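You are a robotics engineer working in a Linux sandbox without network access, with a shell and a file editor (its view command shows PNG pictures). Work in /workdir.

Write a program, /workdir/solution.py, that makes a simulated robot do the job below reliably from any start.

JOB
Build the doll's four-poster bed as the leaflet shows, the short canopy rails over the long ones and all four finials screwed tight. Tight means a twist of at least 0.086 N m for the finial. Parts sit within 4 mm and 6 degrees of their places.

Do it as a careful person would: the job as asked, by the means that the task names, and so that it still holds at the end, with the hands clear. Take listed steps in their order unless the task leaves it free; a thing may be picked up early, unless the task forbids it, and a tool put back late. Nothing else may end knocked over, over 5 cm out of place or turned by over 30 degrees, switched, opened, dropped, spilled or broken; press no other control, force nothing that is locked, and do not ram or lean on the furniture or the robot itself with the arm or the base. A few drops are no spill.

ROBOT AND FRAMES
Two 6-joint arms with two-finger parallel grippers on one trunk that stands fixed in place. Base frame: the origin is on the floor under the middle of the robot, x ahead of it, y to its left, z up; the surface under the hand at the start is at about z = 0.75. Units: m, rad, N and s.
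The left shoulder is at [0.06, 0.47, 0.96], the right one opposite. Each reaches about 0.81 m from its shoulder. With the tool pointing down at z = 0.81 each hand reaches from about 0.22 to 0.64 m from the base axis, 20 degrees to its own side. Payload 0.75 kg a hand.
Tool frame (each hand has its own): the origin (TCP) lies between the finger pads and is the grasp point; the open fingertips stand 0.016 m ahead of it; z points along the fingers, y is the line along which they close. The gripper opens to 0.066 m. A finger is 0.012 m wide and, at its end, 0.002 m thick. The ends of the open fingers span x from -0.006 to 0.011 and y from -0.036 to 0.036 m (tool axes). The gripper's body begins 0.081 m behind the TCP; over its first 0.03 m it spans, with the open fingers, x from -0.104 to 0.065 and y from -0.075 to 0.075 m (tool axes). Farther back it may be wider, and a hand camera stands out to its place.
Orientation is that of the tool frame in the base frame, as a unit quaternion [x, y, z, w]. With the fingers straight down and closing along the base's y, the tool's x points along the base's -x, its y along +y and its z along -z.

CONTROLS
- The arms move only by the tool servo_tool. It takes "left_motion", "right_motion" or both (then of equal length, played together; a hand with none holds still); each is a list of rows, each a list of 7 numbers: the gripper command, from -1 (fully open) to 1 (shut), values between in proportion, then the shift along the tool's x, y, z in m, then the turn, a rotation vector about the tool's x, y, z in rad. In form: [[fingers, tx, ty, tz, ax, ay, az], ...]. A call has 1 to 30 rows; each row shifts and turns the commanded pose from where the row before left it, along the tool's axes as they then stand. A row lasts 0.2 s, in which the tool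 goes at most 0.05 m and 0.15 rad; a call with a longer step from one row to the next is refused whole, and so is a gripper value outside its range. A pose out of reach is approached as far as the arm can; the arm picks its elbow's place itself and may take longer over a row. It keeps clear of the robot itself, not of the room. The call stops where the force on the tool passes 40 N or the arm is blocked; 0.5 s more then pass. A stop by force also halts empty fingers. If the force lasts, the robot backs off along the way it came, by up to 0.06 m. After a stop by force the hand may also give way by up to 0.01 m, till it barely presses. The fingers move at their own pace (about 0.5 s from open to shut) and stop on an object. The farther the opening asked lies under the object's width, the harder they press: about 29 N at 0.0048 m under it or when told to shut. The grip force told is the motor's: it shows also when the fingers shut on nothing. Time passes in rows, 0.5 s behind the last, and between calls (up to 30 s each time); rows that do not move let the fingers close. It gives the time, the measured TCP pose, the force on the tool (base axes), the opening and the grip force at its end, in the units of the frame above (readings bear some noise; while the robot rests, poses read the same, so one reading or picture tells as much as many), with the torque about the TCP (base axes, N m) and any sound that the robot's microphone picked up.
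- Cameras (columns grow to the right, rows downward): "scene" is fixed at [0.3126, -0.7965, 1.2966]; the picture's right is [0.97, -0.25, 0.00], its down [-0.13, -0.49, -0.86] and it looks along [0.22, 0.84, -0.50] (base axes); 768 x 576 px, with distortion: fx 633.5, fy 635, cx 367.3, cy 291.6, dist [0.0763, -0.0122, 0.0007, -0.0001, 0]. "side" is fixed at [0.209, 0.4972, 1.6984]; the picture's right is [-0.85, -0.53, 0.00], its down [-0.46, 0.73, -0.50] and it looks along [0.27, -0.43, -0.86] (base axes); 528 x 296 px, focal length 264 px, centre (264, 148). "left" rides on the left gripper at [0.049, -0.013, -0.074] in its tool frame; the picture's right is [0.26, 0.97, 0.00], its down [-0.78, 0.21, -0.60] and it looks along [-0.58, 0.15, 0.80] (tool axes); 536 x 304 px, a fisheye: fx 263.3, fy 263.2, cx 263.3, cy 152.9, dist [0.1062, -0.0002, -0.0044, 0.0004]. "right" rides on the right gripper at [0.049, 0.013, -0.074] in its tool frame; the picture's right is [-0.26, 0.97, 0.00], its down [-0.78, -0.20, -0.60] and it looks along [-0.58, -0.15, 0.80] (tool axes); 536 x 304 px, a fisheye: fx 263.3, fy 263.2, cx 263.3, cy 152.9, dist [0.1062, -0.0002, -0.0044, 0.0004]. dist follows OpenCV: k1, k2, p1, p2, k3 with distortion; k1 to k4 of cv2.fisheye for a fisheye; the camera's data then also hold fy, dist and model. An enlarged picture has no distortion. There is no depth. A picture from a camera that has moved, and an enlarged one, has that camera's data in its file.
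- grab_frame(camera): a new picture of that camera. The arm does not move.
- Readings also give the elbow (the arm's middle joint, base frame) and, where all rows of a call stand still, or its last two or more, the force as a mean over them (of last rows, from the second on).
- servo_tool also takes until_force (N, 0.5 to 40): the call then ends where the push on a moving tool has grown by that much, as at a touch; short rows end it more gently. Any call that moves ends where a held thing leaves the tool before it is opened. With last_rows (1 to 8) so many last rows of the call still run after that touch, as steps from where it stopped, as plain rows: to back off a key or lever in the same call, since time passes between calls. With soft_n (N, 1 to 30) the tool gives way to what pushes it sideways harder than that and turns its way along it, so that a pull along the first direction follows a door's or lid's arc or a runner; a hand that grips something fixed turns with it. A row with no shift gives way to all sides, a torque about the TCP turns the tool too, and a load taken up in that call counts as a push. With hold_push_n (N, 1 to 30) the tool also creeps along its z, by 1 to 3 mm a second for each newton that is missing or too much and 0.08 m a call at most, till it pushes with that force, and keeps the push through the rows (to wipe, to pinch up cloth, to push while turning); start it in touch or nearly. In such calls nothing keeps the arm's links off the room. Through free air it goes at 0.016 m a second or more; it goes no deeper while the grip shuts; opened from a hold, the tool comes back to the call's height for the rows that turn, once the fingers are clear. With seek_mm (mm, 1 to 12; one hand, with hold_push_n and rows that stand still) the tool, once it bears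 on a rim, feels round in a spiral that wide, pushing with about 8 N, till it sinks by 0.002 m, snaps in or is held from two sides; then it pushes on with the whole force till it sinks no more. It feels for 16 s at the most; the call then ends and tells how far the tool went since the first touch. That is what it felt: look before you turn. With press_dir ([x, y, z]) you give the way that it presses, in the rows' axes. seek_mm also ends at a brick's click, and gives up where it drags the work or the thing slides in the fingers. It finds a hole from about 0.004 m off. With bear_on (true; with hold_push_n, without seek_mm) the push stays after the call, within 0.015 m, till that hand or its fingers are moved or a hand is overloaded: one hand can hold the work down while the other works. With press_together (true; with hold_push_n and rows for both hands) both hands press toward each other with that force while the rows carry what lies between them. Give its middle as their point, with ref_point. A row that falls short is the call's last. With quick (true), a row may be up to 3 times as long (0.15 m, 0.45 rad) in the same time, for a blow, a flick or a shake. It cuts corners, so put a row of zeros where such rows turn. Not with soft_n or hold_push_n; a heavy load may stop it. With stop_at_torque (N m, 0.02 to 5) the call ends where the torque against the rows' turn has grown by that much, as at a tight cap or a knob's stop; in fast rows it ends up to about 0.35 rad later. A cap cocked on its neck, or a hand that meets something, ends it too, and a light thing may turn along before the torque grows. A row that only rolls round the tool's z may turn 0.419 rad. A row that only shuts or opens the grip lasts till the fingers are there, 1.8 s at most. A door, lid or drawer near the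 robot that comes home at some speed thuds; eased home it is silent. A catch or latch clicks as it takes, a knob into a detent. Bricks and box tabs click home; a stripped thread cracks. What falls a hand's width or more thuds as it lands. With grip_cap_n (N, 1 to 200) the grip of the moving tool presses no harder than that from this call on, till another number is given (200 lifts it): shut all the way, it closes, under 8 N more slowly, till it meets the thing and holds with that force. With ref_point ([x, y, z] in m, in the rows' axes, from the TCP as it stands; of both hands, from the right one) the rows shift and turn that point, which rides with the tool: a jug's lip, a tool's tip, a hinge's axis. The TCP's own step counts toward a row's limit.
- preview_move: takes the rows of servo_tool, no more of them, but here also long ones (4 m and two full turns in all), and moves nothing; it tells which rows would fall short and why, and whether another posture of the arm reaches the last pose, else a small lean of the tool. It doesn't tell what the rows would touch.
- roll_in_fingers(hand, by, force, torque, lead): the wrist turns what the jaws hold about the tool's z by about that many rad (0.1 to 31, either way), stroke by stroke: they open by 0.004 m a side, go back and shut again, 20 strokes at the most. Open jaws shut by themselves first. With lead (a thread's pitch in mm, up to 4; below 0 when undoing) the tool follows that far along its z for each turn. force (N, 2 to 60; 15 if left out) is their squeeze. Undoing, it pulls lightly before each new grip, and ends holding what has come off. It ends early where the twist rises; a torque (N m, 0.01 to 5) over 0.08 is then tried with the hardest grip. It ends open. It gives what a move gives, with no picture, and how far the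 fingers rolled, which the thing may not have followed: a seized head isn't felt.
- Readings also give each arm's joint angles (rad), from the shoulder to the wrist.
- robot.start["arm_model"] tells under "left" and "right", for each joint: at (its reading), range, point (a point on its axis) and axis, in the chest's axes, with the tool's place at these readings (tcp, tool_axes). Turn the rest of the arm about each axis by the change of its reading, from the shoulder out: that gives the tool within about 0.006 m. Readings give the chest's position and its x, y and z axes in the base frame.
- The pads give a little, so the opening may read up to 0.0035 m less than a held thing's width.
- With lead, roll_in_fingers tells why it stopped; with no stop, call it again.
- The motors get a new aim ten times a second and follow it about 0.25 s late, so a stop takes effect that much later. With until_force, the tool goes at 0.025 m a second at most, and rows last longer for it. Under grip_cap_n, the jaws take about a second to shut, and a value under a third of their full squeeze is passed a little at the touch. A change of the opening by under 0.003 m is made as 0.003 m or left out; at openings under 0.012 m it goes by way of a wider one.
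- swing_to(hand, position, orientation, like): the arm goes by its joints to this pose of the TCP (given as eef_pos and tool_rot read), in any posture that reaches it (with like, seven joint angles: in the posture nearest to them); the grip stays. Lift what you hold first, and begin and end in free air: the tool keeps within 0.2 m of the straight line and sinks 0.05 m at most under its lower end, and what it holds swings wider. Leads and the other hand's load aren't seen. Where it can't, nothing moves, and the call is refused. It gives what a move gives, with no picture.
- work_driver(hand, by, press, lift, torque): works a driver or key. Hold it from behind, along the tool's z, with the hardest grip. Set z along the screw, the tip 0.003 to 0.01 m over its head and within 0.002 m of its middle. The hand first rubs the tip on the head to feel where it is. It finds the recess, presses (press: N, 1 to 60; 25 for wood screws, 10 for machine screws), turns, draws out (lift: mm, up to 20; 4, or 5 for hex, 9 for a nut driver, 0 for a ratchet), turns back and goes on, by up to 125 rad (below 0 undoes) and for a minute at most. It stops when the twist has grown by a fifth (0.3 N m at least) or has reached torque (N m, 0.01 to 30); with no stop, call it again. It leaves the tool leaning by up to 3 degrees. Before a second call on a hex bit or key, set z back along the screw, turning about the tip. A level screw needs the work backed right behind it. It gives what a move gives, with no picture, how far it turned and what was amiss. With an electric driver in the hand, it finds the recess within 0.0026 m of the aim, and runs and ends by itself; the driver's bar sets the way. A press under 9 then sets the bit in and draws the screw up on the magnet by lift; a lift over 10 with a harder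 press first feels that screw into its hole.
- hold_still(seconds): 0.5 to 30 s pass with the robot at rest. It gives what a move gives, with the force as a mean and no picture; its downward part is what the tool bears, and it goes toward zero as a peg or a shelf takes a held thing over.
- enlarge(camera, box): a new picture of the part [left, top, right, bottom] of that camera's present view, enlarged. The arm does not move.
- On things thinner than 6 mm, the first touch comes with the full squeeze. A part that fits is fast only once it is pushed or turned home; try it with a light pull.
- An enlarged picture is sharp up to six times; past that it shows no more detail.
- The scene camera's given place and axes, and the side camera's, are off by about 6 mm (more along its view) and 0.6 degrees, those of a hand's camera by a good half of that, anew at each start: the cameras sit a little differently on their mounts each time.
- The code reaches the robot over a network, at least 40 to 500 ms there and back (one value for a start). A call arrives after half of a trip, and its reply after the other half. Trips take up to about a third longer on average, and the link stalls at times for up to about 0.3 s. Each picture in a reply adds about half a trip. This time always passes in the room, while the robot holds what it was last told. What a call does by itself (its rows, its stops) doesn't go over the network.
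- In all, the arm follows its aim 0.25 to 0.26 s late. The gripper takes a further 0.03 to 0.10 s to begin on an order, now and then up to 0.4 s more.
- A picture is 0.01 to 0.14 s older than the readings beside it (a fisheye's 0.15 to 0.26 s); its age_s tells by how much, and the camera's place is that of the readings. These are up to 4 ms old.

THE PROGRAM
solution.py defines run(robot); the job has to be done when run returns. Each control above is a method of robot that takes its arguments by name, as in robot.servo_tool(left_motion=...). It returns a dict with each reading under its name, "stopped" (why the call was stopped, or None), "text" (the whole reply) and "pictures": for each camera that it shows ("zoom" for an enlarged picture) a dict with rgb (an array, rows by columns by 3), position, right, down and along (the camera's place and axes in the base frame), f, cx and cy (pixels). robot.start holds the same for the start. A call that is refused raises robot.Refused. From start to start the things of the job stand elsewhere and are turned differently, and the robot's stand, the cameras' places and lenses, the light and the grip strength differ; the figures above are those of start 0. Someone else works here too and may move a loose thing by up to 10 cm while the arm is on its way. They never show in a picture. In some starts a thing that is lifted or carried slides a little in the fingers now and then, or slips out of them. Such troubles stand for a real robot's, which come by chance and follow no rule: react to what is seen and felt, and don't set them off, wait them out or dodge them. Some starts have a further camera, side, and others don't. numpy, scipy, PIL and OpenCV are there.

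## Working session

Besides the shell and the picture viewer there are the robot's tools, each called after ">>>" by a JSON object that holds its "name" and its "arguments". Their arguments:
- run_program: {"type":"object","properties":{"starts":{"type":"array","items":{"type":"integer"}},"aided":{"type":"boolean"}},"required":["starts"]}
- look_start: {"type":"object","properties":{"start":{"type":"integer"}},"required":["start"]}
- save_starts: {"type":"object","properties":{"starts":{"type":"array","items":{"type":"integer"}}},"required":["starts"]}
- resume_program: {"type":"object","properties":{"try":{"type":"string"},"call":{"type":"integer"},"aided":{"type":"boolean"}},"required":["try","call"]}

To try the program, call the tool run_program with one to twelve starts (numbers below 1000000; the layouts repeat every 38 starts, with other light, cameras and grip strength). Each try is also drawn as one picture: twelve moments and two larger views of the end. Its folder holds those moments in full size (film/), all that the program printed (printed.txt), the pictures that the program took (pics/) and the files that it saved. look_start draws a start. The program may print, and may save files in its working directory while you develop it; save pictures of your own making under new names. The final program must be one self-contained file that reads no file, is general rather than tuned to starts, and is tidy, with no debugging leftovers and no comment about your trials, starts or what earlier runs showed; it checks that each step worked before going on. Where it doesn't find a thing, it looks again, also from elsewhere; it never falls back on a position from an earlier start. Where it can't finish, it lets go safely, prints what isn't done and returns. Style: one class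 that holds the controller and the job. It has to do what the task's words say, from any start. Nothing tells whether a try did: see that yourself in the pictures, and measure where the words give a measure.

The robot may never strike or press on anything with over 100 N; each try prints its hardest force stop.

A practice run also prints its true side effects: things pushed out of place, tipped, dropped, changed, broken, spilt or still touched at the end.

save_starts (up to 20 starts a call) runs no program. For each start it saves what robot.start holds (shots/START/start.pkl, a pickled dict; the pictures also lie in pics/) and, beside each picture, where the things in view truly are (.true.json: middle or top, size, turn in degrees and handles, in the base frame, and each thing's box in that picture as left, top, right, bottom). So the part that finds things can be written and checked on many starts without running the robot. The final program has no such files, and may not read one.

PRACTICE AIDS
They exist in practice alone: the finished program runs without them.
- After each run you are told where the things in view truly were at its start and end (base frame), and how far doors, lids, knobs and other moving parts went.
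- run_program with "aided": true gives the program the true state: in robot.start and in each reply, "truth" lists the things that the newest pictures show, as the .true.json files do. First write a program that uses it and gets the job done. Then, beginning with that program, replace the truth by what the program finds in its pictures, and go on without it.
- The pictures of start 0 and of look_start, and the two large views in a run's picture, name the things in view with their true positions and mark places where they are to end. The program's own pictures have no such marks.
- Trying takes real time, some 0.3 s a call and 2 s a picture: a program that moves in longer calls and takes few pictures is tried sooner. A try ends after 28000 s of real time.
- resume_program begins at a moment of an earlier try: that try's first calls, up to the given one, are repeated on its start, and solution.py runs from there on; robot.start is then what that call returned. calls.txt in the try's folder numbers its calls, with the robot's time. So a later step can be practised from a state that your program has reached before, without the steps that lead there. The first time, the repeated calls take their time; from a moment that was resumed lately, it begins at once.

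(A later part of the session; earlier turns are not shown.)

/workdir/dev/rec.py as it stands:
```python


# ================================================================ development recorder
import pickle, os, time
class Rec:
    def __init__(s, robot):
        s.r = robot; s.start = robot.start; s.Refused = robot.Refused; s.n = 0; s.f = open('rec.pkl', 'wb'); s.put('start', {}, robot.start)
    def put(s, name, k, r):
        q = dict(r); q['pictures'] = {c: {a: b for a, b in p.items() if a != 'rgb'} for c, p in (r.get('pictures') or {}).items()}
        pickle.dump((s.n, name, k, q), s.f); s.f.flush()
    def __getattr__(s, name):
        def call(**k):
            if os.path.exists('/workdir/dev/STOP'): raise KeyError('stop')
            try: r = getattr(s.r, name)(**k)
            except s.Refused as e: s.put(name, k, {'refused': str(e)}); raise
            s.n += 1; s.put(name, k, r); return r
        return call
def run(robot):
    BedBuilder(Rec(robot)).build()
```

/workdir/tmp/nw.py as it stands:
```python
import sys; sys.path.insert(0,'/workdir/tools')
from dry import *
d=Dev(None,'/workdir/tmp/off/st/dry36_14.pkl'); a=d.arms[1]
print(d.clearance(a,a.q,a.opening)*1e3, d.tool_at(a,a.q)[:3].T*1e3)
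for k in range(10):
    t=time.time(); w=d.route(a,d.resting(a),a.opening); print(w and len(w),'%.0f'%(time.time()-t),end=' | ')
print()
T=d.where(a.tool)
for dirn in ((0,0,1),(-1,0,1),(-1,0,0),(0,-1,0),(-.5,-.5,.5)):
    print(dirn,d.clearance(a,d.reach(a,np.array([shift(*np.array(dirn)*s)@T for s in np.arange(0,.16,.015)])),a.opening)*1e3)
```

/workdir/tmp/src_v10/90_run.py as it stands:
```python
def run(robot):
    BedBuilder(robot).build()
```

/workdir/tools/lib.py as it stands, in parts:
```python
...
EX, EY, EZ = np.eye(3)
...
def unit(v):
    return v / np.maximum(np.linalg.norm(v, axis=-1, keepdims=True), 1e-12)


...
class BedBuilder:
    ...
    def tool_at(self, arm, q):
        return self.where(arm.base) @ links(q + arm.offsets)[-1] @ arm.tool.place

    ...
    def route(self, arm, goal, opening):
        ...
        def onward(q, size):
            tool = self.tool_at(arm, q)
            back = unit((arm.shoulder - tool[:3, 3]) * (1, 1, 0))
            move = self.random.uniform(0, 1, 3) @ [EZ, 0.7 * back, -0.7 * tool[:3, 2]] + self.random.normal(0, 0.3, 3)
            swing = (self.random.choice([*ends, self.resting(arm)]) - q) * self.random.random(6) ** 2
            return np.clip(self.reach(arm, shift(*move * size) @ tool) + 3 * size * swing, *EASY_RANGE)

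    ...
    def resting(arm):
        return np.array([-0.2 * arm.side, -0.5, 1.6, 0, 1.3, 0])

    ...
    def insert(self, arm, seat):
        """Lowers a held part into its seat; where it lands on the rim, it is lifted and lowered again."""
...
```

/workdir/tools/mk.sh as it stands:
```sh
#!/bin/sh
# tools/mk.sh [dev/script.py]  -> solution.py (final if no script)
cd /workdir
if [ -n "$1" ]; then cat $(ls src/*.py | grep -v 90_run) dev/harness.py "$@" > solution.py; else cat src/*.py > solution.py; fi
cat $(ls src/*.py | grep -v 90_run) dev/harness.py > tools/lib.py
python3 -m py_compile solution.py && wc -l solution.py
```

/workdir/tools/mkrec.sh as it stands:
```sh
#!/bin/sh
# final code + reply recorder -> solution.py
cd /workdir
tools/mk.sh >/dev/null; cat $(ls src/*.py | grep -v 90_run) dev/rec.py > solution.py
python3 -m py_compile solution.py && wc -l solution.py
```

```bash
cd /workdir && python3 - <<'E'
import sys; sys.path.insert(0,'tools'); from ed import *
sub('50','''            tool = self.tool_at(arm, q)
            back = unit((arm.shoulder - tool[:3, 3]) * (1, 1, 0))
            move = self.random.uniform(0, 1, 3) @ [EZ, 0.7 * back, -0.7 * tool[:3, 2]] + self.random.normal(0, 0.3, 3)
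            swing = (self.random.choice([*ends, self.resting(arm)]) - q) * self.random.random(6) ** 2
''','''            tool, bias = self.tool_at(arm, q), min(1, 2 * self.random.random())
            back = unit((arm.shoulder - tool[:3, 3]) * (1, 1, 0))
            move = self.random.normal(bias * self.random.random(3) @ [EZ, 0.7 * back, -0.7 * tool[:3, 2]], 0.3)
            swing = (self.random.choice([*ends, self.resting(arm)]) - q) * (bias * self.random.random(6)) ** 2
''')
E
tools/mk.sh; OPENBLAS_NUM_THREADS=1 python3 tmp/nw.py | sed -n 5p; ls -la tmp/off/st | head -30
```

```text
2159 solution.py
4 1 | 4 1 | 4 0 | 4 1 | 4 1 | 4 1 | 4 1 | 3 1 | 4 1 | 4 0 | 
total 932
drwxr-xr-x 2 agent agent   4096 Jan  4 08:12 .
drwxr-xr-x 5 agent agent   4096 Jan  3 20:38 ..
-rw-r--r-- 1 agent agent 314127 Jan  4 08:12 dry36_14.pkl
-rw-r--r-- 1 agent agent 314124 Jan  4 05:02 dry47_14.pkl
-rw-r--r-- 1 agent agent 314100 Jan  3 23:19 dry5_14.pkl
```

```bash
cd /workdir && export OPENBLAS_NUM_THREADS=1; python3 tools/dry.py 36 5 21 8 26 > tmp/e1.txt 2>&1 & python3 tools/dry.py 74 13 14 9 59 > tmp/e2.txt 2>&1; wait; cat tmp/e1.txt tmp/e2.txt | cut -c1-200; rm -rf tmp/src_v11; cp -r src tmp/src_v11; tools/mkrec.sh
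```

```text
36 [525.  30.] calls 201 rows 2064 overs 5 downs 1 cpu 57 l43/t0 r15/t50 l16/t50 r43/t0
5 [516. 106.] calls 193 rows 2076 overs 4 downs 2 cpu 59 l20/t35 r8/t55 l43/t0 r18/t35
21 [547.   0.] calls 196 rows 2132 overs 6 downs 1 cpu 54 l13/t50 r13/t50 l43/t0 r42/t0
8 [525. 116.] calls 185 rows 1980 overs 3 downs 2 cpu 74 r18/t45 r9/t55 l19/t45 l43/t0
  26 8 post pick r(0,0,72 t35 w19) LONG! 459 insert/watch/travel/travel/clear_path q2 1.21 q4 0.64 2.1s
26 [534. -32.] calls 193 rows 2154 overs 6 downs 1 cpu 59 r43/t0 l12/t50 l23/t25 r15/t45
74 [525.  30.] calls 190 rows 2049 overs 5 downs 1 cpu 55 l43/t0 l16/t50 r15/t50 r43/t0
13 [531.  72.] calls 184 rows 1943 overs 4 downs 1 cpu 56 l18/t45 r19/t35 r9/t55 l43/t0
14 [524.  95.] calls 190 rows 2085 overs 4 downs 2 cpu 66 l43/t0 r11/t55 r20/t45 l18/t45
9 [476.   5.] calls 175 rows 2104 overs 3 downs 1 cpu 61 r43/t0 r19/t35 l43/t0 l16/t45
59 [547.   0.] calls 194 rows 2104 overs 6 downs 1 cpu 60 l43/t0 r42/t0 r13/t50 l13/t50
2174 solution.py
```

>>> {"name": "run_program", "arguments": {"starts": [66,104,29,64,65,68,69,70,71,72,73,74], "aided": true}}

```text
start 66: the program ran to its end; ended at 2797 s after 1530 calls; force stops 0; side effects: none; picture: runs/041_start66/film.png
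truly, at the start (base frame, m): doll bed frame middle [0.571, -0.102, 0.78], turned 89.0 degrees; bed slat middle [0.369, 0.244, 0.771], turned -98.0 degrees; bed slat middle [0.426, 0.236, 0.771], turned -98.0 degrees; bed slat middle [0.484, 0.229, 0.771], turned -98.0 degrees; bed slat middle [0.541, 0.221, 0.771], turned -98.0 degrees; doll bed headboard middle [0.5, -0.36, 0.811], turned -90.0 degrees; doll bed footboard middle [0.5, -0.45, 0.793], turned -90.0 degrees; bedpost middle [0.635, -0.321, 0.853], turned -90.0 degrees; bedpost middle [0.635, -0.377, 0.853], turned -90.0 degrees; bedpost middle [0.635, -0.433, 0.853], turned -90.0 degrees; bedpost middle [0.635, -0.489, 0.853], turned -90.0 degrees; long canopy rail middle [0.363, -0.101, 0.77], turned -88.0 degrees; short canopy rail middle [0.597, 0.214, 0.77], turned -98.0 degrees; long canopy rail middle [0.415, -0.099, 0.77], turned -88.0 degrees; short canopy rail middle [0.65, 0.206, 0.77], turned -98.0 degrees; finial middle [0.428, -0.309, 0.768], turned 33.0 degrees
truly, at the end (base frame, m): doll bed frame middle [0.57, -0.099, 0.78], turned 88.0 degrees; bed slat middle [0.57, -0.128, 0.805], turned -2.0 degrees; bed slat middle [0.572, -0.07, 0.805], turned -2.0 degrees; bed slat middle [0.574, -0.012, 0.805], turned -2.0 degrees; bed slat middle [0.568, -0.186, 0.805], turned 178.0 degrees; doll bed headboard middle [0.575, 0.036, 0.845], turned 88.0 degrees; doll bed footboard middle [0.566, -0.234, 0.827], turned -92.0 degrees; bedpost middle [0.645, -0.237, 0.887], turned -95.0 degrees; bedpost middle [0.486, -0.231, 0.887], turned -5.0 degrees; bedpost middle [0.495, 0.038, 0.887], turned -95.0 degrees; bedpost middle [0.655, 0.033, 0.887], turned -94.0 degrees; long canopy rail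 middle [0.65, -0.102, 0.962], turned -92.0 degrees; short canopy rail middle [0.576, 0.036, 0.97], turned -2.0 degrees; long canopy rail middle [0.491, -0.096, 0.962], turned -92.0 degrees; short canopy rail middle [0.566, -0.234, 0.97], turned -2.0 degrees; finial middle [0.495, 0.038, 0.987], turned 149.0 degrees

start 104: the program ran to its end; ended at 3070 s after 1769 calls; force stops 0; side effects: none; picture: runs/041_start104/film.png
truly, at the start (base frame, m): doll bed frame middle [0.57, -0.102, 0.78], turned 89.0 degrees; bed slat middle [0.369, 0.244, 0.771], turned -98.0 degrees; bed slat middle [0.426, 0.236, 0.771], turned -98.0 degrees; bed slat middle [0.484, 0.228, 0.771], turned -98.0 degrees; bed slat middle [0.541, 0.221, 0.771], turned -98.0 degrees; doll bed headboard middle [0.5, -0.36, 0.811], turned -90.0 degrees; doll bed footboard middle [0.5, -0.45, 0.793], turned -90.0 degrees; bedpost middle [0.635, -0.321, 0.853], turned -90.0 degrees; bedpost middle [0.635, -0.377, 0.853], turned -90.0 degrees; bedpost middle [0.635, -0.433, 0.853], turned -90.0 degrees; bedpost middle [0.635, -0.489, 0.853], turned -90.0 degrees; long canopy rail middle [0.363, -0.101, 0.77], turned -88.0 degrees; short canopy rail middle [0.597, 0.213, 0.77], turned -98.0 degrees; long canopy rail middle [0.415, -0.1, 0.77], turned -88.0 degrees; short canopy rail middle [0.65, 0.206, 0.77], turned -98.0 degrees; finial middle [0.428, -0.31, 0.768], turned 33.0 degrees
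truly, at the end (base frame, m): doll bed frame middle [0.572, -0.102, 0.78], turned 86.0 degrees; bed slat middle [0.574, -0.072, 0.805], turned -4.0 degrees; bed slat middle [0.57, -0.13, 0.805], turned -4.0 degrees; bed slat middle [0.578, -0.015, 0.805], turned -4.0 degrees; bed slat middle [0.566, -0.188, 0.805], turned 176.0 degrees; doll bed headboard middle [0.582, 0.033, 0.845], turned 86.0 degrees; doll bed footboard middle [0.561, -0.236, 0.827], turned -94.0 degrees; bedpost middle [0.641, -0.242, 0.887], turned -95.0 degrees; bedpost middle [0.481, -0.23, 0.888], turned -5.0 degrees; bedpost middle [0.502, 0.039, 0.887], turned -95.0 degrees; bedpost middle [0.662, 0.027, 0.887], turned -97.0 degrees; long canopy rail middle [0.652, -0.108, 0.962], turned -94.0 degrees; short canopy rail middle [0.581, 0.033, 0.97], turned -5.0 degrees; long canopy rail middle [0.492, -0.096, 0.962], turned -95.0 degrees; short canopy rail middle [0.561, -0.236, 0.97], turned 175.0 degrees; finial middle [0.502, 0.039, 0.987], turned 149.0 degrees
Setback while trying to tighten a finial: the finial does not come tight

start 29: the program ran to its end; ended at 2610 s after 1176 calls; force stops 0; side effects: none; picture: runs/041_start29/film.png
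truly, at the start (base frame, m): doll bed frame middle [0.51, -0.052, 0.78], turned -84.0 degrees; bed slat middle [0.316, 0.233, 0.771], turned -85.0 degrees; bed slat middle [0.374, 0.237, 0.771], turned -85.0 degrees; bed slat middle [0.432, 0.242, 0.771], turned -85.0 degrees; bed slat middle [0.49, 0.247, 0.771], turned -85.0 degrees; doll bed headboard middle [0.449, -0.305, 0.811], turned -91.0 degrees; doll bed footboard middle [0.448, -0.395, 0.793], turned -91.0 degrees; bedpost middle [0.585, -0.267, 0.853], turned -91.0 degrees; bedpost middle [0.584, -0.323, 0.853], turned -91.0 degrees; bedpost middle [0.584, -0.379, 0.853], turned -91.0 degrees; bedpost middle [0.583, -0.435, 0.853], turned -91.0 degrees; long canopy rail middle [0.317, -0.05, 0.77], turned -90.0 degrees; short canopy rail middle [0.546, 0.251, 0.77], turned -85.0 degrees; long canopy rail middle [0.369, -0.05, 0.77], turned -90.0 degrees; short canopy rail middle [0.599, 0.256, 0.77], turned -85.0 degrees; finial middle [0.335, -0.264, 0.771], turned -91.0 degrees
truly, at the end (base frame, m): doll bed frame middle [0.504, -0.053, 0.78], turned -88.0 degrees; bed slat middle [0.5, 0.033, 0.805], turned -178.0 degrees; bed slat middle [0.503, -0.025, 0.805], turned 2.0 degrees; bed slat middle [0.508, -0.14, 0.805], turned -178.0 degrees; bed slat middle [0.505, -0.082, 0.805], turned -178.0 degrees; doll bed headboard middle [0.498, 0.081, 0.845], turned 92.0 degrees; doll bed footboard middle [0.51, -0.188, 0.827], turned -88.0 degrees; bedpost middle [0.589, -0.185, 0.887], turned 0.0 degrees; bedpost middle [0.429, -0.192, 0.887], turned 0.0 degrees; bedpost middle [0.418, 0.078, 0.887], turned -180.0 degrees; bedpost middle [0.578, 0.085, 0.887], turned -90.0 degrees; long canopy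 rail middle [0.584, -0.051, 0.962], turned -88.0 degrees; short canopy rail middle [0.509, -0.189, 0.97], turned -178.0 degrees; long canopy rail middle [0.424, -0.057, 0.962], turned -88.0 degrees; short canopy rail middle [0.498, 0.081, 0.97], turned 2.0 degrees; finial middle [0.418, 0.078, 0.987], turned 26.0 degrees

start 64: the program ran to its end; ended at 2355 s after 1200 calls; force stops 0; side effects: none; picture: runs/041_start64/film.png
truly, at the start (base frame, m): doll bed frame middle [0.534, -0.032, 0.78], turned -90.0 degrees; bed slat middle [0.327, 0.28, 0.771], turned -97.0 degrees; bed slat middle [0.385, 0.274, 0.771], turned -97.0 degrees; bed slat middle [0.442, 0.267, 0.771], turned -97.0 degrees; bed slat middle [0.5, 0.261, 0.771], turned -97.0 degrees; doll bed headboard middle [0.45, -0.31, 0.811], turned -90.0 degrees; doll bed footboard middle [0.45, -0.4, 0.793], turned -90.0 degrees; bedpost middle [0.585, -0.271, 0.853], turned -90.0 degrees; bedpost middle [0.585, -0.327, 0.853], turned -90.0 degrees; bedpost middle [0.585, -0.383, 0.853], turned -90.0 degrees; bedpost middle [0.585, -0.439, 0.853], turned -90.0 degrees; long canopy rail middle [0.304, -0.049, 0.77], turned -87.0 degrees; short canopy rail middle [0.555, 0.254, 0.77], turned -97.0 degrees; long canopy rail middle [0.356, -0.047, 0.77], turned -87.0 degrees; short canopy rail middle [0.609, 0.248, 0.77], turned -97.0 degrees; finial middle [0.402, -0.221, 0.76], turned 92.0 degrees
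truly, at the end (base frame, m): doll bed frame middle [0.537, -0.031, 0.78], turned -89.0 degrees; bed slat middle [0.536, 0.056, 0.805], turned -180.0 degrees; bed slat middle [0.536, -0.002, 0.805], turned -179.0 degrees; bed slat middle [0.538, -0.118, 0.805], turned -179.0 degrees; bed slat middle [0.537, -0.059, 0.805], turned -179.0 degrees; doll bed headboard middle [0.536, 0.104, 0.845], turned 91.0 degrees; doll bed footboard middle [0.538, -0.166, 0.827], turned -89.0 degrees; bedpost middle [0.455, 0.103, 0.887], turned -2.0 degrees; bedpost middle [0.458, -0.167, 0.887], turned -3.0 degrees; bedpost middle [0.618, -0.165, 0.887], turned -92.0 degrees; bedpost middle [0.615, 0.105, 0.887], turned -93.0 degrees; long canopy rail middle [0.617, -0.03, 0.962], turned -89.0 degrees; short canopy rail middle [0.537, -0.166, 0.97], turned -180.0 degrees; long canopy rail middle [0.457, -0.032, 0.962], turned -89.0 degrees; short canopy rail middle [0.535, 0.105, 0.97], turned 0.0 degrees; finial middle [0.458, -0.167, 0.987], turned -178.0 degrees

start 65: the program ran to its end; ended at 2695 s after 1343 calls; force stops 0; side effects: none; picture: runs/041_start65/film.png
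truly, at the start (base frame, m): doll bed frame middle [0.527, -0.083, 0.78], turned -88.0 degrees; bed slat middle [0.326, 0.231, 0.771], turned -94.0 degrees; bed slat middle [0.383, 0.226, 0.771], turned -94.0 degrees; bed slat middle [0.441, 0.222, 0.771], turned -94.0 degrees; bed slat middle [0.499, 0.218, 0.771], turned -94.0 degrees; doll bed headboard middle [0.45, -0.36, 0.811], turned -90.0 degrees; doll bed footboard middle [0.45, -0.45, 0.793], turned -90.0 degrees; bedpost middle [0.585, -0.321, 0.853], turned -90.0 degrees; bedpost middle [0.585, -0.377, 0.853], turned -90.0 degrees; bedpost middle [0.585, -0.433, 0.853], turned -90.0 degrees; bedpost middle [0.585, -0.489, 0.853], turned -90.0 degrees; long canopy rail middle [0.312, -0.114, 0.77], turned -89.0 degrees; short canopy rail middle [0.555, 0.213, 0.77], turned -94.0 degrees; long canopy rail middle [0.364, -0.113, 0.77], turned -89.0 degrees; short canopy rail middle [0.609, 0.209, 0.77], turned -94.0 degrees; finial middle [0.421, -0.275, 0.76], turned -64.0 degrees
truly, at the end (base frame, m): doll bed frame middle [0.527, -0.085, 0.78], turned -89.0 degrees; bed slat middle [0.525, 0.002, 0.805], turned -179.0 degrees; bed slat middle [0.526, -0.056, 0.805], turned 1.0 degrees; bed slat middle [0.527, -0.114, 0.805], turned -179.0 degrees; bed slat middle [0.528, -0.172, 0.805], turned -179.0 degrees; doll bed headboard middle [0.524, 0.05, 0.845], turned 91.0 degrees; doll bed footboard middle [0.529, -0.22, 0.827], turned -89.0 degrees; bedpost middle [0.609, -0.218, 0.887], turned -3.0 degrees; bedpost middle [0.449, -0.221, 0.887], turned 0.0 degrees; bedpost middle [0.444, 0.049, 0.887], turned 179.0 degrees; bedpost middle [0.604, 0.052, 0.887], turned -92.0 degrees; long canopy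 rail middle [0.606, -0.083, 0.962], turned -89.0 degrees; short canopy rail middle [0.523, 0.05, 0.97], turned 1.0 degrees; long canopy rail middle [0.447, -0.086, 0.962], turned -89.0 degrees; short canopy rail middle [0.529, -0.219, 0.97], turned -179.0 degrees; finial middle [0.604, 0.052, 0.987], turned -116.0 degrees
Setback while trying to tighten a finial: the right arm fell short: stopped in row 5 (right hand): the held thing left the tool; the commanded pose is now the measured one

start 68: the program ran to its end; ended at 2548 s after 1306 calls; force stops 0; side effects: none; picture: runs/041_start68/film.png
truly, at the start (base frame, m): doll bed frame middle [0.511, 0.06, 0.78], turned -88.0 degrees; bed slat middle [0.323, 0.365, 0.771], turned -92.0 degrees; bed slat middle [0.381, 0.363, 0.771], turned -92.0 degrees; bed slat middle [0.439, 0.362, 0.771], turned -92.0 degrees; bed slat middle [0.497, 0.36, 0.771], turned -92.0 degrees; doll bed headboard middle [0.45, -0.21, 0.811], turned -90.0 degrees; doll bed footboard middle [0.45, -0.3, 0.793], turned -90.0 degrees; bedpost middle [0.585, -0.171, 0.853], turned -90.0 degrees; bedpost middle [0.585, -0.227, 0.853], turned -90.0 degrees; bedpost middle [0.585, -0.283, 0.853], turned -90.0 degrees; bedpost middle [0.585, -0.339, 0.853], turned -90.0 degrees; long canopy rail middle [0.316, 0.066, 0.77], turned -87.0 degrees; short canopy rail middle [0.553, 0.359, 0.77], turned -92.0 degrees; long canopy rail middle [0.368, 0.068, 0.77], turned -87.0 degrees; short canopy rail middle [0.607, 0.357, 0.77], turned -92.0 degrees; finial middle [0.331, -0.154, 0.768], turned 50.0 degrees
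truly, at the end (base frame, m): doll bed frame middle [0.509, 0.057, 0.78], turned -89.0 degrees; bed slat middle [0.509, 0.028, 0.805], turned -179.0 degrees; bed slat middle [0.509, 0.086, 0.805], turned 1.0 degrees; bed slat middle [0.508, 0.144, 0.805], turned 1.0 degrees; bed slat middle [0.51, -0.03, 0.805], turned -179.0 degrees; doll bed headboard middle [0.507, 0.192, 0.845], turned 91.0 degrees; doll bed footboard middle [0.51, -0.078, 0.827], turned -89.0 degrees; bedpost middle [0.59, -0.078, 0.887], turned -92.0 degrees; bedpost middle [0.587, 0.193, 0.887], turned 178.0 degrees; bedpost middle [0.43, -0.079, 0.887], turned -3.0 degrees; bedpost middle [0.427, 0.191, 0.887], turned -92.0 degrees; long canopy rail middle [0.429, 0.056, 0.962], turned -90.0 degrees; short canopy rail middle [0.507, 0.192, 0.97], turned 0.0 degrees; long canopy rail middle [0.589, 0.057, 0.962], turned -89.0 degrees; short canopy rail middle [0.51, -0.079, 0.97], turned -180.0 degrees; finial middle [0.587, 0.193, 0.987], turned 92.0 degrees
Setback while trying to fit a long rail: the long rail does not sit in its place
Setback while trying to fit a finial: the right arm fell short: stopped in row 6 (right hand): the held thing left the tool; the commanded pose is now the measured one

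start 69: the program ran to its end; ended at 2537 s after 1238 calls; force stops 0; side effects: none; picture: runs/041_start69/film.png
truly, at the start (base frame, m): doll bed frame middle [0.533, -0.067, 0.78], turned -85.0 degrees; bed slat middle [0.321, 0.269, 0.771], turned -90.0 degrees; bed slat middle [0.379, 0.269, 0.771], turned -90.0 degrees; bed slat middle [0.437, 0.269, 0.771], turned -90.0 degrees; bed slat middle [0.495, 0.269, 0.771], turned -90.0 degrees; doll bed headboard middle [0.45, -0.31, 0.811], turned -90.0 degrees; doll bed footboard middle [0.45, -0.4, 0.793], turned -90.0 degrees; bedpost middle [0.585, -0.271, 0.853], turned -90.0 degrees; bedpost middle [0.585, -0.327, 0.853], turned -90.0 degrees; bedpost middle [0.585, -0.383, 0.853], turned -90.0 degrees; bedpost middle [0.585, -0.439, 0.853], turned -90.0 degrees; long canopy rail middle [0.318, -0.06, 0.77], turned -87.0 degrees; short canopy rail middle [0.551, 0.269, 0.77], turned -90.0 degrees; long canopy rail middle [0.37, -0.058, 0.77], turned -87.0 degrees; short canopy rail middle [0.605, 0.268, 0.77], turned -90.0 degrees; finial middle [0.335, -0.271, 0.771], turned -90.0 degrees
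truly, at the end (base frame, m): doll bed frame middle [0.535, -0.066, 0.78], turned -85.0 degrees; bed slat middle [0.537, -0.095, 0.805], turned 5.0 degrees; bed slat middle [0.527, 0.02, 0.805], turned -175.0 degrees; bed slat middle [0.532, -0.037, 0.805], turned -175.0 degrees; bed slat middle [0.542, -0.153, 0.805], turned 5.0 degrees; doll bed headboard middle [0.523, 0.068, 0.845], turned 95.0 degrees; doll bed footboard middle [0.546, -0.201, 0.827], turned -85.0 degrees; bedpost middle [0.466, -0.208, 0.887], turned -178.0 degrees; bedpost middle [0.626, -0.194, 0.887], turned -178.0 degrees; bedpost middle [0.444, 0.061, 0.887], turned -178.0 degrees; bedpost middle [0.603, 0.075, 0.887], turned -86.0 degrees; long canopy rail middle [0.455, -0.073, 0.962], turned -85.0 degrees; short canopy rail middle [0.524, 0.069, 0.97], turned 5.0 degrees; long canopy rail middle [0.614, -0.06, 0.962], turned -85.0 degrees; short canopy rail middle [0.546, -0.2, 0.97], turned -175.0 degrees; finial middle [0.444, 0.061, 0.987], turned 37.0 degrees
Setback while trying to fit a finial: the finial has slid in the fingers

start 70: the program ran to its end; ended at 2550 s after 1159 calls; force stops 0; side effects: none; picture: runs/041_start70/film.png
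truly, at the start (base frame, m): doll bed frame middle [0.511, -0.02, 0.78], turned -89.0 degrees; bed slat middle [0.33, 0.263, 0.771], turned -91.0 degrees; bed slat middle [0.388, 0.261, 0.771], turned -91.0 degrees; bed slat middle [0.446, 0.26, 0.771], turned -91.0 degrees; bed slat middle [0.504, 0.259, 0.771], turned -91.0 degrees; doll bed headboard middle [0.45, -0.31, 0.811], turned -90.0 degrees; doll bed footboard middle [0.45, -0.4, 0.793], turned -90.0 degrees; bedpost middle [0.585, -0.271, 0.853], turned -90.0 degrees; bedpost middle [0.585, -0.327, 0.853], turned -90.0 degrees; bedpost middle [0.585, -0.383, 0.853], turned -90.0 degrees; bedpost middle [0.585, -0.439, 0.853], turned -90.0 degrees; long canopy rail middle [0.318, -0.057, 0.77], turned -93.0 degrees; short canopy rail middle [0.56, 0.257, 0.77], turned -91.0 degrees; long canopy rail middle [0.37, -0.06, 0.77], turned -93.0 degrees; short canopy rail middle [0.614, 0.256, 0.77], turned -91.0 degrees; finial middle [0.365, -0.255, 0.768], turned -11.0 degrees
truly, at the end (base frame, m): doll bed frame middle [0.511, -0.019, 0.78], turned -90.0 degrees; bed slat middle [0.512, -0.106, 0.805], turned 0.0 degrees; bed slat middle [0.511, 0.01, 0.805], turned -180.0 degrees; bed slat middle [0.511, 0.068, 0.805], turned -180.0 degrees; bed slat middle [0.512, -0.048, 0.805], turned -180.0 degrees; doll bed headboard middle [0.51, 0.116, 0.845], turned 91.0 degrees; doll bed footboard middle [0.512, -0.154, 0.827], turned -89.0 degrees; bedpost middle [0.592, -0.153, 0.887], turned -2.0 degrees; bedpost middle [0.432, -0.154, 0.887], turned -2.0 degrees; bedpost middle [0.43, 0.116, 0.887], turned -92.0 degrees; bedpost middle [0.59, 0.117, 0.887], turned -3.0 degrees; long canopy rail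 middle [0.591, -0.018, 0.962], turned -90.0 degrees; short canopy rail middle [0.51, 0.116, 0.97], turned 0.0 degrees; long canopy rail middle [0.431, -0.019, 0.962], turned -90.0 degrees; short canopy rail middle [0.513, -0.154, 0.97], turned 180.0 degrees; finial middle [0.59, 0.117, 0.987], turned 151.0 degrees

start 71: the program ran to its end; ended at 3177 s after 1466 calls; force stops 0; side effects: none; picture: runs/041_start71/film.png
truly, at the start (base frame, m): doll bed frame middle [0.531, -0.042, 0.78], turned -92.0 degrees; bed slat middle [0.325, 0.238, 0.771], turned -89.0 degrees; bed slat middle [0.383, 0.239, 0.771], turned -89.0 degrees; bed slat middle [0.441, 0.24, 0.771], turned -89.0 degrees; bed slat middle [0.499, 0.241, 0.771], turned -89.0 degrees; doll bed headboard middle [0.45, -0.31, 0.811], turned -90.0 degrees; doll bed footboard middle [0.45, -0.4, 0.793], turned -90.0 degrees; bedpost middle [0.585, -0.271, 0.853], turned -90.0 degrees; bedpost middle [0.585, -0.327, 0.853], turned -90.0 degrees; bedpost middle [0.585, -0.383, 0.853], turned -90.0 degrees; bedpost middle [0.585, -0.439, 0.853], turned -90.0 degrees; long canopy rail middle [0.307, -0.056, 0.77], turned -92.0 degrees; short canopy rail middle [0.555, 0.242, 0.77], turned -89.0 degrees; long canopy rail middle [0.359, -0.058, 0.77], turned -92.0 degrees; short canopy rail middle [0.609, 0.242, 0.77], turned -89.0 degrees; finial middle [0.422, -0.23, 0.76], turned 39.0 degrees
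truly, at the end (base frame, m): doll bed frame middle [0.534, -0.044, 0.78], turned -94.0 degrees; bed slat middle [0.536, -0.015, 0.805], turned 176.0 degrees; bed slat middle [0.54, 0.043, 0.805], turned 176.0 degrees; bed slat middle [0.532, -0.072, 0.805], turned 176.0 degrees; bed slat middle [0.529, -0.13, 0.805], turned 176.0 degrees; doll bed headboard middle [0.542, 0.091, 0.845], turned 87.0 degrees; doll bed footboard middle [0.526, -0.178, 0.827], turned -94.0 degrees; bedpost middle [0.606, -0.183, 0.887], turned -6.0 degrees; bedpost middle [0.445, -0.173, 0.888], turned -95.0 degrees; bedpost middle [0.462, 0.096, 0.887], turned -96.0 degrees; bedpost middle [0.622, 0.086, 0.887], turned -96.0 degrees; long canopy rail middle [0.454, -0.038, 0.962], turned -94.0 degrees; short canopy rail middle [0.525, -0.178, 0.97], turned 176.0 degrees; long canopy rail middle [0.613, -0.048, 0.962], turned -93.0 degrees; short canopy rail middle [0.543, 0.091, 0.97], turned -4.0 degrees; finial middle [0.445, -0.173, 0.987], turned -113.0 degrees
Setback while trying to fit a long rail: the long rail does not sit in its place
Setback while trying to fit a long rail: the long rail does not go into its place

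start 72: the program ran to its end; ended at 2593 s after 1106 calls; force stops 0; side effects: none; picture: runs/041_start72/film.png
truly, at the start (base frame, m): doll bed frame middle [0.511, -0.029, 0.78], turned -84.0 degrees; bed slat middle [0.325, 0.264, 0.771], turned -89.0 degrees; bed slat middle [0.383, 0.265, 0.771], turned -89.0 degrees; bed slat middle [0.441, 0.266, 0.771], turned -89.0 degrees; bed slat middle [0.499, 0.267, 0.771], turned -89.0 degrees; doll bed headboard middle [0.45, -0.31, 0.811], turned -90.0 degrees; doll bed footboard middle [0.45, -0.4, 0.793], turned -90.0 degrees; bedpost middle [0.585, -0.271, 0.853], turned -90.0 degrees; bedpost middle [0.585, -0.327, 0.853], turned -90.0 degrees; bedpost middle [0.585, -0.383, 0.853], turned -90.0 degrees; bedpost middle [0.585, -0.439, 0.853], turned -90.0 degrees; long canopy rail middle [0.3, -0.04, 0.77], turned -91.0 degrees; short canopy rail middle [0.555, 0.268, 0.77], turned -89.0 degrees; long canopy rail middle [0.352, -0.04, 0.77], turned -91.0 degrees; short canopy rail middle [0.609, 0.269, 0.77], turned -89.0 degrees; finial middle [0.365, -0.283, 0.768], turned 22.0 degrees
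truly, at the end (base frame, m): doll bed frame middle [0.512, -0.03, 0.78], turned -85.0 degrees; bed slat middle [0.51, -0.002, 0.805], turned -175.0 degrees; bed slat middle [0.519, -0.117, 0.805], turned -175.0 degrees; bed slat middle [0.514, -0.059, 0.805], turned -175.0 degrees; bed slat middle [0.505, 0.056, 0.805], turned 5.0 degrees; doll bed headboard middle [0.501, 0.104, 0.845], turned 95.0 degrees; doll bed footboard middle [0.523, -0.165, 0.827], turned -85.0 degrees; bedpost middle [0.421, 0.098, 0.887], turned 2.0 degrees; bedpost middle [0.443, -0.172, 0.887], turned 3.0 degrees; bedpost middle [0.603, -0.158, 0.887], turned -88.0 degrees; bedpost middle [0.581, 0.111, 0.887], turned 2.0 degrees; long canopy rail middle [0.432, -0.037, 0.962], turned -85.0 degrees; short canopy rail middle [0.524, -0.165, 0.97], turned -176.0 degrees; long canopy rail middle [0.591, -0.024, 0.962], turned -85.0 degrees; short canopy rail middle [0.5, 0.104, 0.97], turned 5.0 degrees; finial middle [0.581, 0.111, 0.987], turned -149.0 degrees

start 73: the program ran to its end; ended at 2230 s after 1060 calls; force stops 0; side effects: none; picture: runs/041_start73/film.png
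truly, at the start (base frame, m): doll bed frame middle [0.497, -0.048, 0.78], turned -89.0 degrees; bed slat middle [0.323, 0.279, 0.771], turned -93.0 degrees; bed slat middle [0.381, 0.276, 0.771], turned -93.0 degrees; bed slat middle [0.438, 0.272, 0.771], turned -93.0 degrees; bed slat middle [0.496, 0.269, 0.771], turned -93.0 degrees; doll bed headboard middle [0.445, -0.313, 0.811], turned -88.0 degrees; doll bed footboard middle [0.448, -0.403, 0.793], turned -88.0 degrees; bedpost middle [0.579, -0.27, 0.853], turned -88.0 degrees; bedpost middle [0.581, -0.326, 0.853], turned -88.0 degrees; bedpost middle [0.583, -0.382, 0.853], turned -88.0 degrees; bedpost middle [0.584, -0.438, 0.853], turned -88.0 degrees; long canopy rail middle [0.302, -0.036, 0.77], turned -90.0 degrees; short canopy rail middle [0.552, 0.266, 0.77], turned -93.0 degrees; long canopy rail middle [0.354, -0.037, 0.77], turned -90.0 degrees; short canopy rail middle [0.606, 0.263, 0.77], turned -93.0 degrees; finial middle [0.356, -0.257, 0.768], turned 43.0 degrees
truly, at the end (base frame, m): doll bed frame middle [0.502, -0.041, 0.78], turned -90.0 degrees; bed slat middle [0.502, 0.046, 0.805], turned 180.0 degrees; bed slat middle [0.502, -0.012, 0.805], turned 180.0 degrees; bed slat middle [0.502, -0.07, 0.805], turned 180.0 degrees; bed slat middle [0.502, -0.128, 0.805], turned 180.0 degrees; doll bed headboard middle [0.502, 0.094, 0.845], turned 90.0 degrees; doll bed footboard middle [0.501, -0.176, 0.827], turned -90.0 degrees; bedpost middle [0.422, 0.094, 0.887], turned -2.0 degrees; bedpost middle [0.422, -0.176, 0.887], turned -2.0 degrees; bedpost middle [0.581, -0.176, 0.887], turned -94.0 degrees; bedpost middle [0.583, 0.094, 0.887], turned -93.0 degrees; long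 canopy rail middle [0.582, -0.041, 0.962], turned -90.0 degrees; short canopy rail middle [0.502, -0.176, 0.97], turned 180.0 degrees; long canopy rail middle [0.422, -0.04, 0.962], turned -90.0 degrees; short canopy rail middle [0.502, 0.094, 0.97], turned 0.0 degrees; finial middle [0.422, 0.094, 0.987], turned -161.0 degrees

start 74: the program ran to its end; ended at 2562 s after 1260 calls; force stops 0; side effects: none; picture: runs/041_start74/film.png
truly, at the start (base frame, m): doll bed frame middle [0.525, 0.03, 0.78], turned -93.0 degrees; bed slat middle [0.324, 0.362, 0.771], turned -91.0 degrees; bed slat middle [0.382, 0.36, 0.771], turned -91.0 degrees; bed slat middle [0.44, 0.359, 0.771], turned -91.0 degrees; bed slat middle [0.498, 0.357, 0.771], turned -91.0 degrees; doll bed headboard middle [0.45, -0.21, 0.811], turned -90.0 degrees; doll bed footboard middle [0.45, -0.3, 0.793], turned -90.0 degrees; bedpost middle [0.585, -0.171, 0.853], turned -90.0 degrees; bedpost middle [0.585, -0.227, 0.853], turned -90.0 degrees; bedpost middle [0.585, -0.283, 0.853], turned -90.0 degrees; bedpost middle [0.585, -0.339, 0.853], turned -90.0 degrees; long canopy rail middle [0.321, 0.061, 0.77], turned -84.0 degrees; short canopy rail middle [0.554, 0.356, 0.77], turned -91.0 degrees; long canopy rail middle [0.372, 0.067, 0.77], turned -84.0 degrees; short canopy rail middle [0.608, 0.355, 0.77], turned -91.0 degrees; finial middle [0.287, -0.156, 0.76], turned -173.0 degrees
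truly, at the end (base frame, m): doll bed frame middle [0.526, 0.03, 0.78], turned -93.0 degrees; bed slat middle [0.521, -0.057, 0.805], turned -3.0 degrees; bed slat middle [0.527, 0.059, 0.805], turned -3.0 degrees; bed slat middle [0.531, 0.117, 0.805], turned -3.0 degrees; bed slat middle [0.524, 0.001, 0.805], turned 177.0 degrees; doll bed headboard middle [0.534, 0.165, 0.845], turned 87.0 degrees; doll bed footboard middle [0.518, -0.105, 0.827], turned -93.0 degrees; bedpost middle [0.598, -0.109, 0.887], turned -95.0 degrees; bedpost middle [0.438, -0.1, 0.887], turned -95.0 degrees; bedpost middle [0.454, 0.17, 0.887], turned -95.0 degrees; bedpost middle [0.614, 0.16, 0.887], turned -4.0 degrees; long canopy rail middle [0.606, 0.025, 0.962], turned -94.0 degrees; short canopy rail middle [0.518, -0.105, 0.97], turned 176.0 degrees; long canopy rail middle [0.446, 0.035, 0.962], turned -93.0 degrees; short canopy rail middle [0.534, 0.165, 0.97], turned -4.0 degrees; finial middle [0.438, -0.1, 0.987], turned 166.0 degrees
```

```bash
cd /workdir; for s in 29 64 70 72 73 74; do rm -rf runs/041_start$s/pics; done; cat tools/replay.py | head -40; tools/mk.sh; export OPENBLAS_NUM_THREADS=1; (python3 tools/replay.py 41.71; python3 tools/replay.py 41.68; python3 tools/replay.py 41.69) > tmp/r1.txt 2>&1 &
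export OPENBLAS_NUM_THREADS=1; cd /workdir; (python3 tools/replay.py 41.104; python3 tools/replay.py 41.65; python3 tools/replay.py 41.66) > tmp/r2.txt 2>&1; wait; tail -n 3 tmp/r1.txt; tail -n 3 tmp/r2.txt
```

```text
"""tools/replay.py 36.58 : replays a recorded try offline with the debug harness -> st/, ov/, log.txt in its folder"""
import sys, os, pickle; os.environ['OPENBLAS_NUM_THREADS'] = os.environ['OMP_NUM_THREADS'] = '1'
run, start = sys.argv[1].split('.'); d = '/workdir/runs/%03d_start%s' % (int(run), start); os.chdir(d)
src = open('solution.py').read().split('# ================================================================ development')[0]
exec(compile(src + open('/workdir/dev/harness.py').read(), 'solution.py', 'exec'))
ZOOMS = sorted((f for f in os.listdir('pics') if f.endswith('zoom.png')), key=lambda f: int(f.split('_')[0]))
class Refused(Exception): pass
class Fake:
    Refused = Refused
    def __init__(s):
        s.f = open('rec.pkl', 'rb'); s.start = s.next('start', {})
    def next(s, name, k):
        n, nm, kk, r = pickle.load(s.f)
        assert nm == name and kk.keys() == k.keys() and all(np.allclose(kk[a], k[a], atol=2e-4) if not isinstance(k[a], str) else k[a] == kk[a] for a in k), ('diverged', n, nm, name)
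        if 'refused' in r: raise Refused(r['refused'])
        for c, p in r['pictures'].items():
            im = cv2.imread('pics/' + (ZOOMS.pop(0) if c == 'zoom' else '000_%s.png' % c))
            if im is not None: p['rgb'] = np.ascontiguousarray(im[..., ::-1])
        return r
    def __getattr__(s, name): return lambda **k: s.next(name, k)
if os.path.exists('log.txt'): os.remove('log.txt')
dv = Dev(Fake())
try: dv.build()
except Exception: traceback.print_exc(file=sys.stdout)
dv.report(); dv.dump('end')
2159 solution.py
Still running in the background as job /tmp/bash_jobs.1000/75409e3a377e (pid 13171).
```

```bash
cd /workdir && cat tmp/r1.txt tmp/r2.txt | cut -c1-150; cat > tools/lg.sh <<'E'
#!/bin/sh
# lg.sh run.start first last [width]
d=$(printf '/workdir/runs/%03d_start%s' ${1%.*} ${1#*.})
grep -vE "trk |see |REJ|LOST|refit" $d/log.txt | awk -F'[# ]' -v a=$2 -v b=$3 '$2>=a && $2<=b' | sed 's/  */ /g; s/\[ /[/g; s/RuntimeError//' | cut -c1-${4:-150}
E
chmod +x tools/lg.sh; for s in 71 68 69 104 65 66; do echo "-- $s"; grep MISHAP runs/041_start$s/log.txt | cut -c1-170; done; echo; grep -E "stroke l [4-7] .*N(25|None)|STEP ti" runs/041_start104/log.txt | sed 's/  */ /g; s/\[ /[/g' | cut -c1-100; echo;  grep -E "stroke l [4-7] .*N(25|None)|STEP ti" runs/041_start66/log.txt | sed 's/  */ /g; s/\[ /[/g' | cut -c1-100
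```

```text
Setback while trying to fit a long rail: the long rail does not sit in its place
Setback while trying to fit a long rail: the long rail does not go into its place
Setback while trying to fit a long rail: the long rail does not sit in its place
Setback while trying to fit a finial: the right arm fell short: stopped in row 6 (right hand): the held thing left the tool; the commanded pose is now
Setback while trying to fit a finial: the finial has slid in the fingers
Setback while trying to tighten a finial: the finial does not come tight
Setback while trying to tighten a finial: the right arm fell short: stopped in row 5 (right hand): the held thing left the tool; the commanded pose is
-- 71
#518 MISHAP RuntimeError('the long rail does not sit in its place') install/install
#851 MISHAP RuntimeError('the long rail does not go into its place') install/install/insert
-- 68
#550 MISHAP RuntimeError('the long rail does not sit in its place') install/install
#734 MISHAP RuntimeError('the right arm fell short: stopped in row 6 (right hand): the held thing left the tool; the commanded pose is now the measured one') install/inst
-- 69
#772 MISHAP RuntimeError('the finial has slid in the fingers') install/install/insert
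-- 104
#1378 MISHAP RuntimeError('the finial does not come tight') tighten
-- 65
#905 MISHAP RuntimeError('the right arm fell short: stopped in row 5 (right hand): the held thing left the tool; the commanded pose is now the measured one') tighten/stro
-- 66

#926 === STEP ti26 task20 tighten a finial cpu 218 10:04:09
#1319 stroke l 5 t60 NNone -0.06/33.2 0.12/33.2 [-135. 80.2 224.4] bed [551.4 -114.5]
#1323 stroke l 5 t60 NNone 0.00/33.2 0.16/33.2 [-135. 80.2 224.4] bed [551.4 -114.5]
#1330 stroke l 5 t60 N25 0.05/19.2 0.22/19.2 [-135.1 80.3 224. ] bed [551.6 -114.8]
#1334 stroke l 5 t60 N25 0.06/19.6 0.17/19.6 [-135.1 80.5 223.9] bed [551.3 -115. ]
#1341 stroke l 5 t60 N25 0.04/19.6 0.13/19.2 [-135. 80.8 223.9] bed [551.5 -114.8]
#1347 stroke l 5 t60 N25 0.11/20.0 0.18/20.0 [-134.9 80.9 224.1] bed [552.5 -115. ]
#1352 stroke l 5 t60 N25 0.08/19.2 0.24/19.2 [-134.9 80.9 224.2] bed [552.9 -115.3]
#1357 stroke l 5 t60 N25 -0.01/19.6 0.21/19.2 [-134.8 80.9 223.9] bed [552.9 -115.6]
#1364 stroke l 5 t60 N25 0.10/20.0 0.22/20.0 [-134.8 81. 224.1] bed [553.5 -115.7]
#1369 stroke l 5 t60 N25 0.11/19.2 0.26/19.2 [-134.8 81.1 223.9] bed [553.4 -115.6]
#1374 stroke l 5 t60 N25 0.08/20.0 0.24/19.2 [-134.8 81.2 223.7] bed [552.8 -115.7]
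#1378 stroke l 5 t60 N25 0.08/20.0 0.19/19.2 [-134.8 81.5 223.9] bed [554.8 -116.1]
#1390 === STEP ti27 task24 tighten a finial cpu 249 10:04:41
#1501 === STEP ti28 task25 tighten a finial cpu 260 10:04:51
#1643 === STEP ti29 task26 tighten a finial cpu 271 10:05:03
#1716 === STEP ti26 task27 tighten a finial cpu 276 10:05:08
#1730 stroke l 6 t65 NNone 0.07/33.2 0.11/33.2 0.15/33.2 [-134.1 81.1 223.8] bed [550.5 -116.7]
#1734 stroke l 6 t65 NNone 0.08/33.2 0.12/33.2 0.10/33.2 [-134.1 81.1 223.8] bed [550.5 -116.7]
#1739 stroke l 6 t65 N25 0.13/20.0 0.12/19.6 0.31/19.6 [-134. 81.4 223.6] bed [551.4 -116. ]
#1746 stroke l 6 t65 N25 0.12/20.0 0.12/19.6 0.31/19.6 [-134.1 81.5 223.7] bed [552.5 -115.6]

#834 === STEP ti26 task20 tighten a finial cpu 180 10:11:56
#1178 stroke l 5 t60 NNone 0.00/33.4 0.12/33.4 [-134.3 80. 224. ] bed [592. -113.7]
#1181 stroke l 5 t60 NNone -0.04/33.4 0.14/33.4 [-134.3 80. 224. ] bed [592. -113.7]
#1185 stroke l 5 t60 N25 0.15/19.4 0.26/19.8 [-134.3 79.9 223.9] bed [591.5 -113.6]
#1189 stroke l 5 t60 N25 0.03/19.4 0.35/19.8 [-134.3 80. 224.2] bed [591.4 -113.8]
#1190 === STEP ti27 task21 tighten a finial cpu 206 10:12:23
#1311 === STEP ti28 task22 tighten a finial cpu 217 10:12:34
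#1430 === STEP ti29 task23 tighten a finial cpu 228 10:12:44
```

```bash
cd /workdir && ls && ls runs | tail -20 && du -sh runs tmp && df -h . | tail -1 && wc -l src/*.py && cat tools/lg.sh
```

```text
__pycache__
dev
keep
ov
pics
runs
shots
solution.py
src
st
start0
tmp
tools
038_start34
038_start35
038_start36
038_start37
040_start130
040_start131
040_start155
040_start67
041_start104
041_start29
041_start64
041_start65
041_start66
041_start68
041_start69
041_start70
041_start71
041_start72
041_start73
041_start74
4.4G	runs
20M	tmp
/dev/vda        252G  6.0G   76G   8% /
   265 src/10_geom.py
   114 src/15_arm.py
   160 src/20_models.py
   144 src/25_pictures.py
   147 src/30_belief.py
   244 src/40_seeing.py
   210 src/50_moving.py
   200 src/60_survey.py
   175 src/70_planning.py
   180 src/75_handling.py
   115 src/76_fitting.py
    69 src/77_screwing.py
   132 src/80_job.py
     4 src/90_run.py
  2159 total
#!/bin/sh
# lg.sh run.start first last [width]
d=$(printf '/workdir/runs/%03d_start%s' ${1%.*} ${1#*.})
grep -vE "trk |see |REJ|LOST|refit" $d/log.txt | awk -F'[# ]' -v a=$2 -v b=$3 '$2>=a && $2<=b' | sed 's/  */ /g; s/\[ /[/g; s/RuntimeError//' | cut -c1-${4:-150}
```

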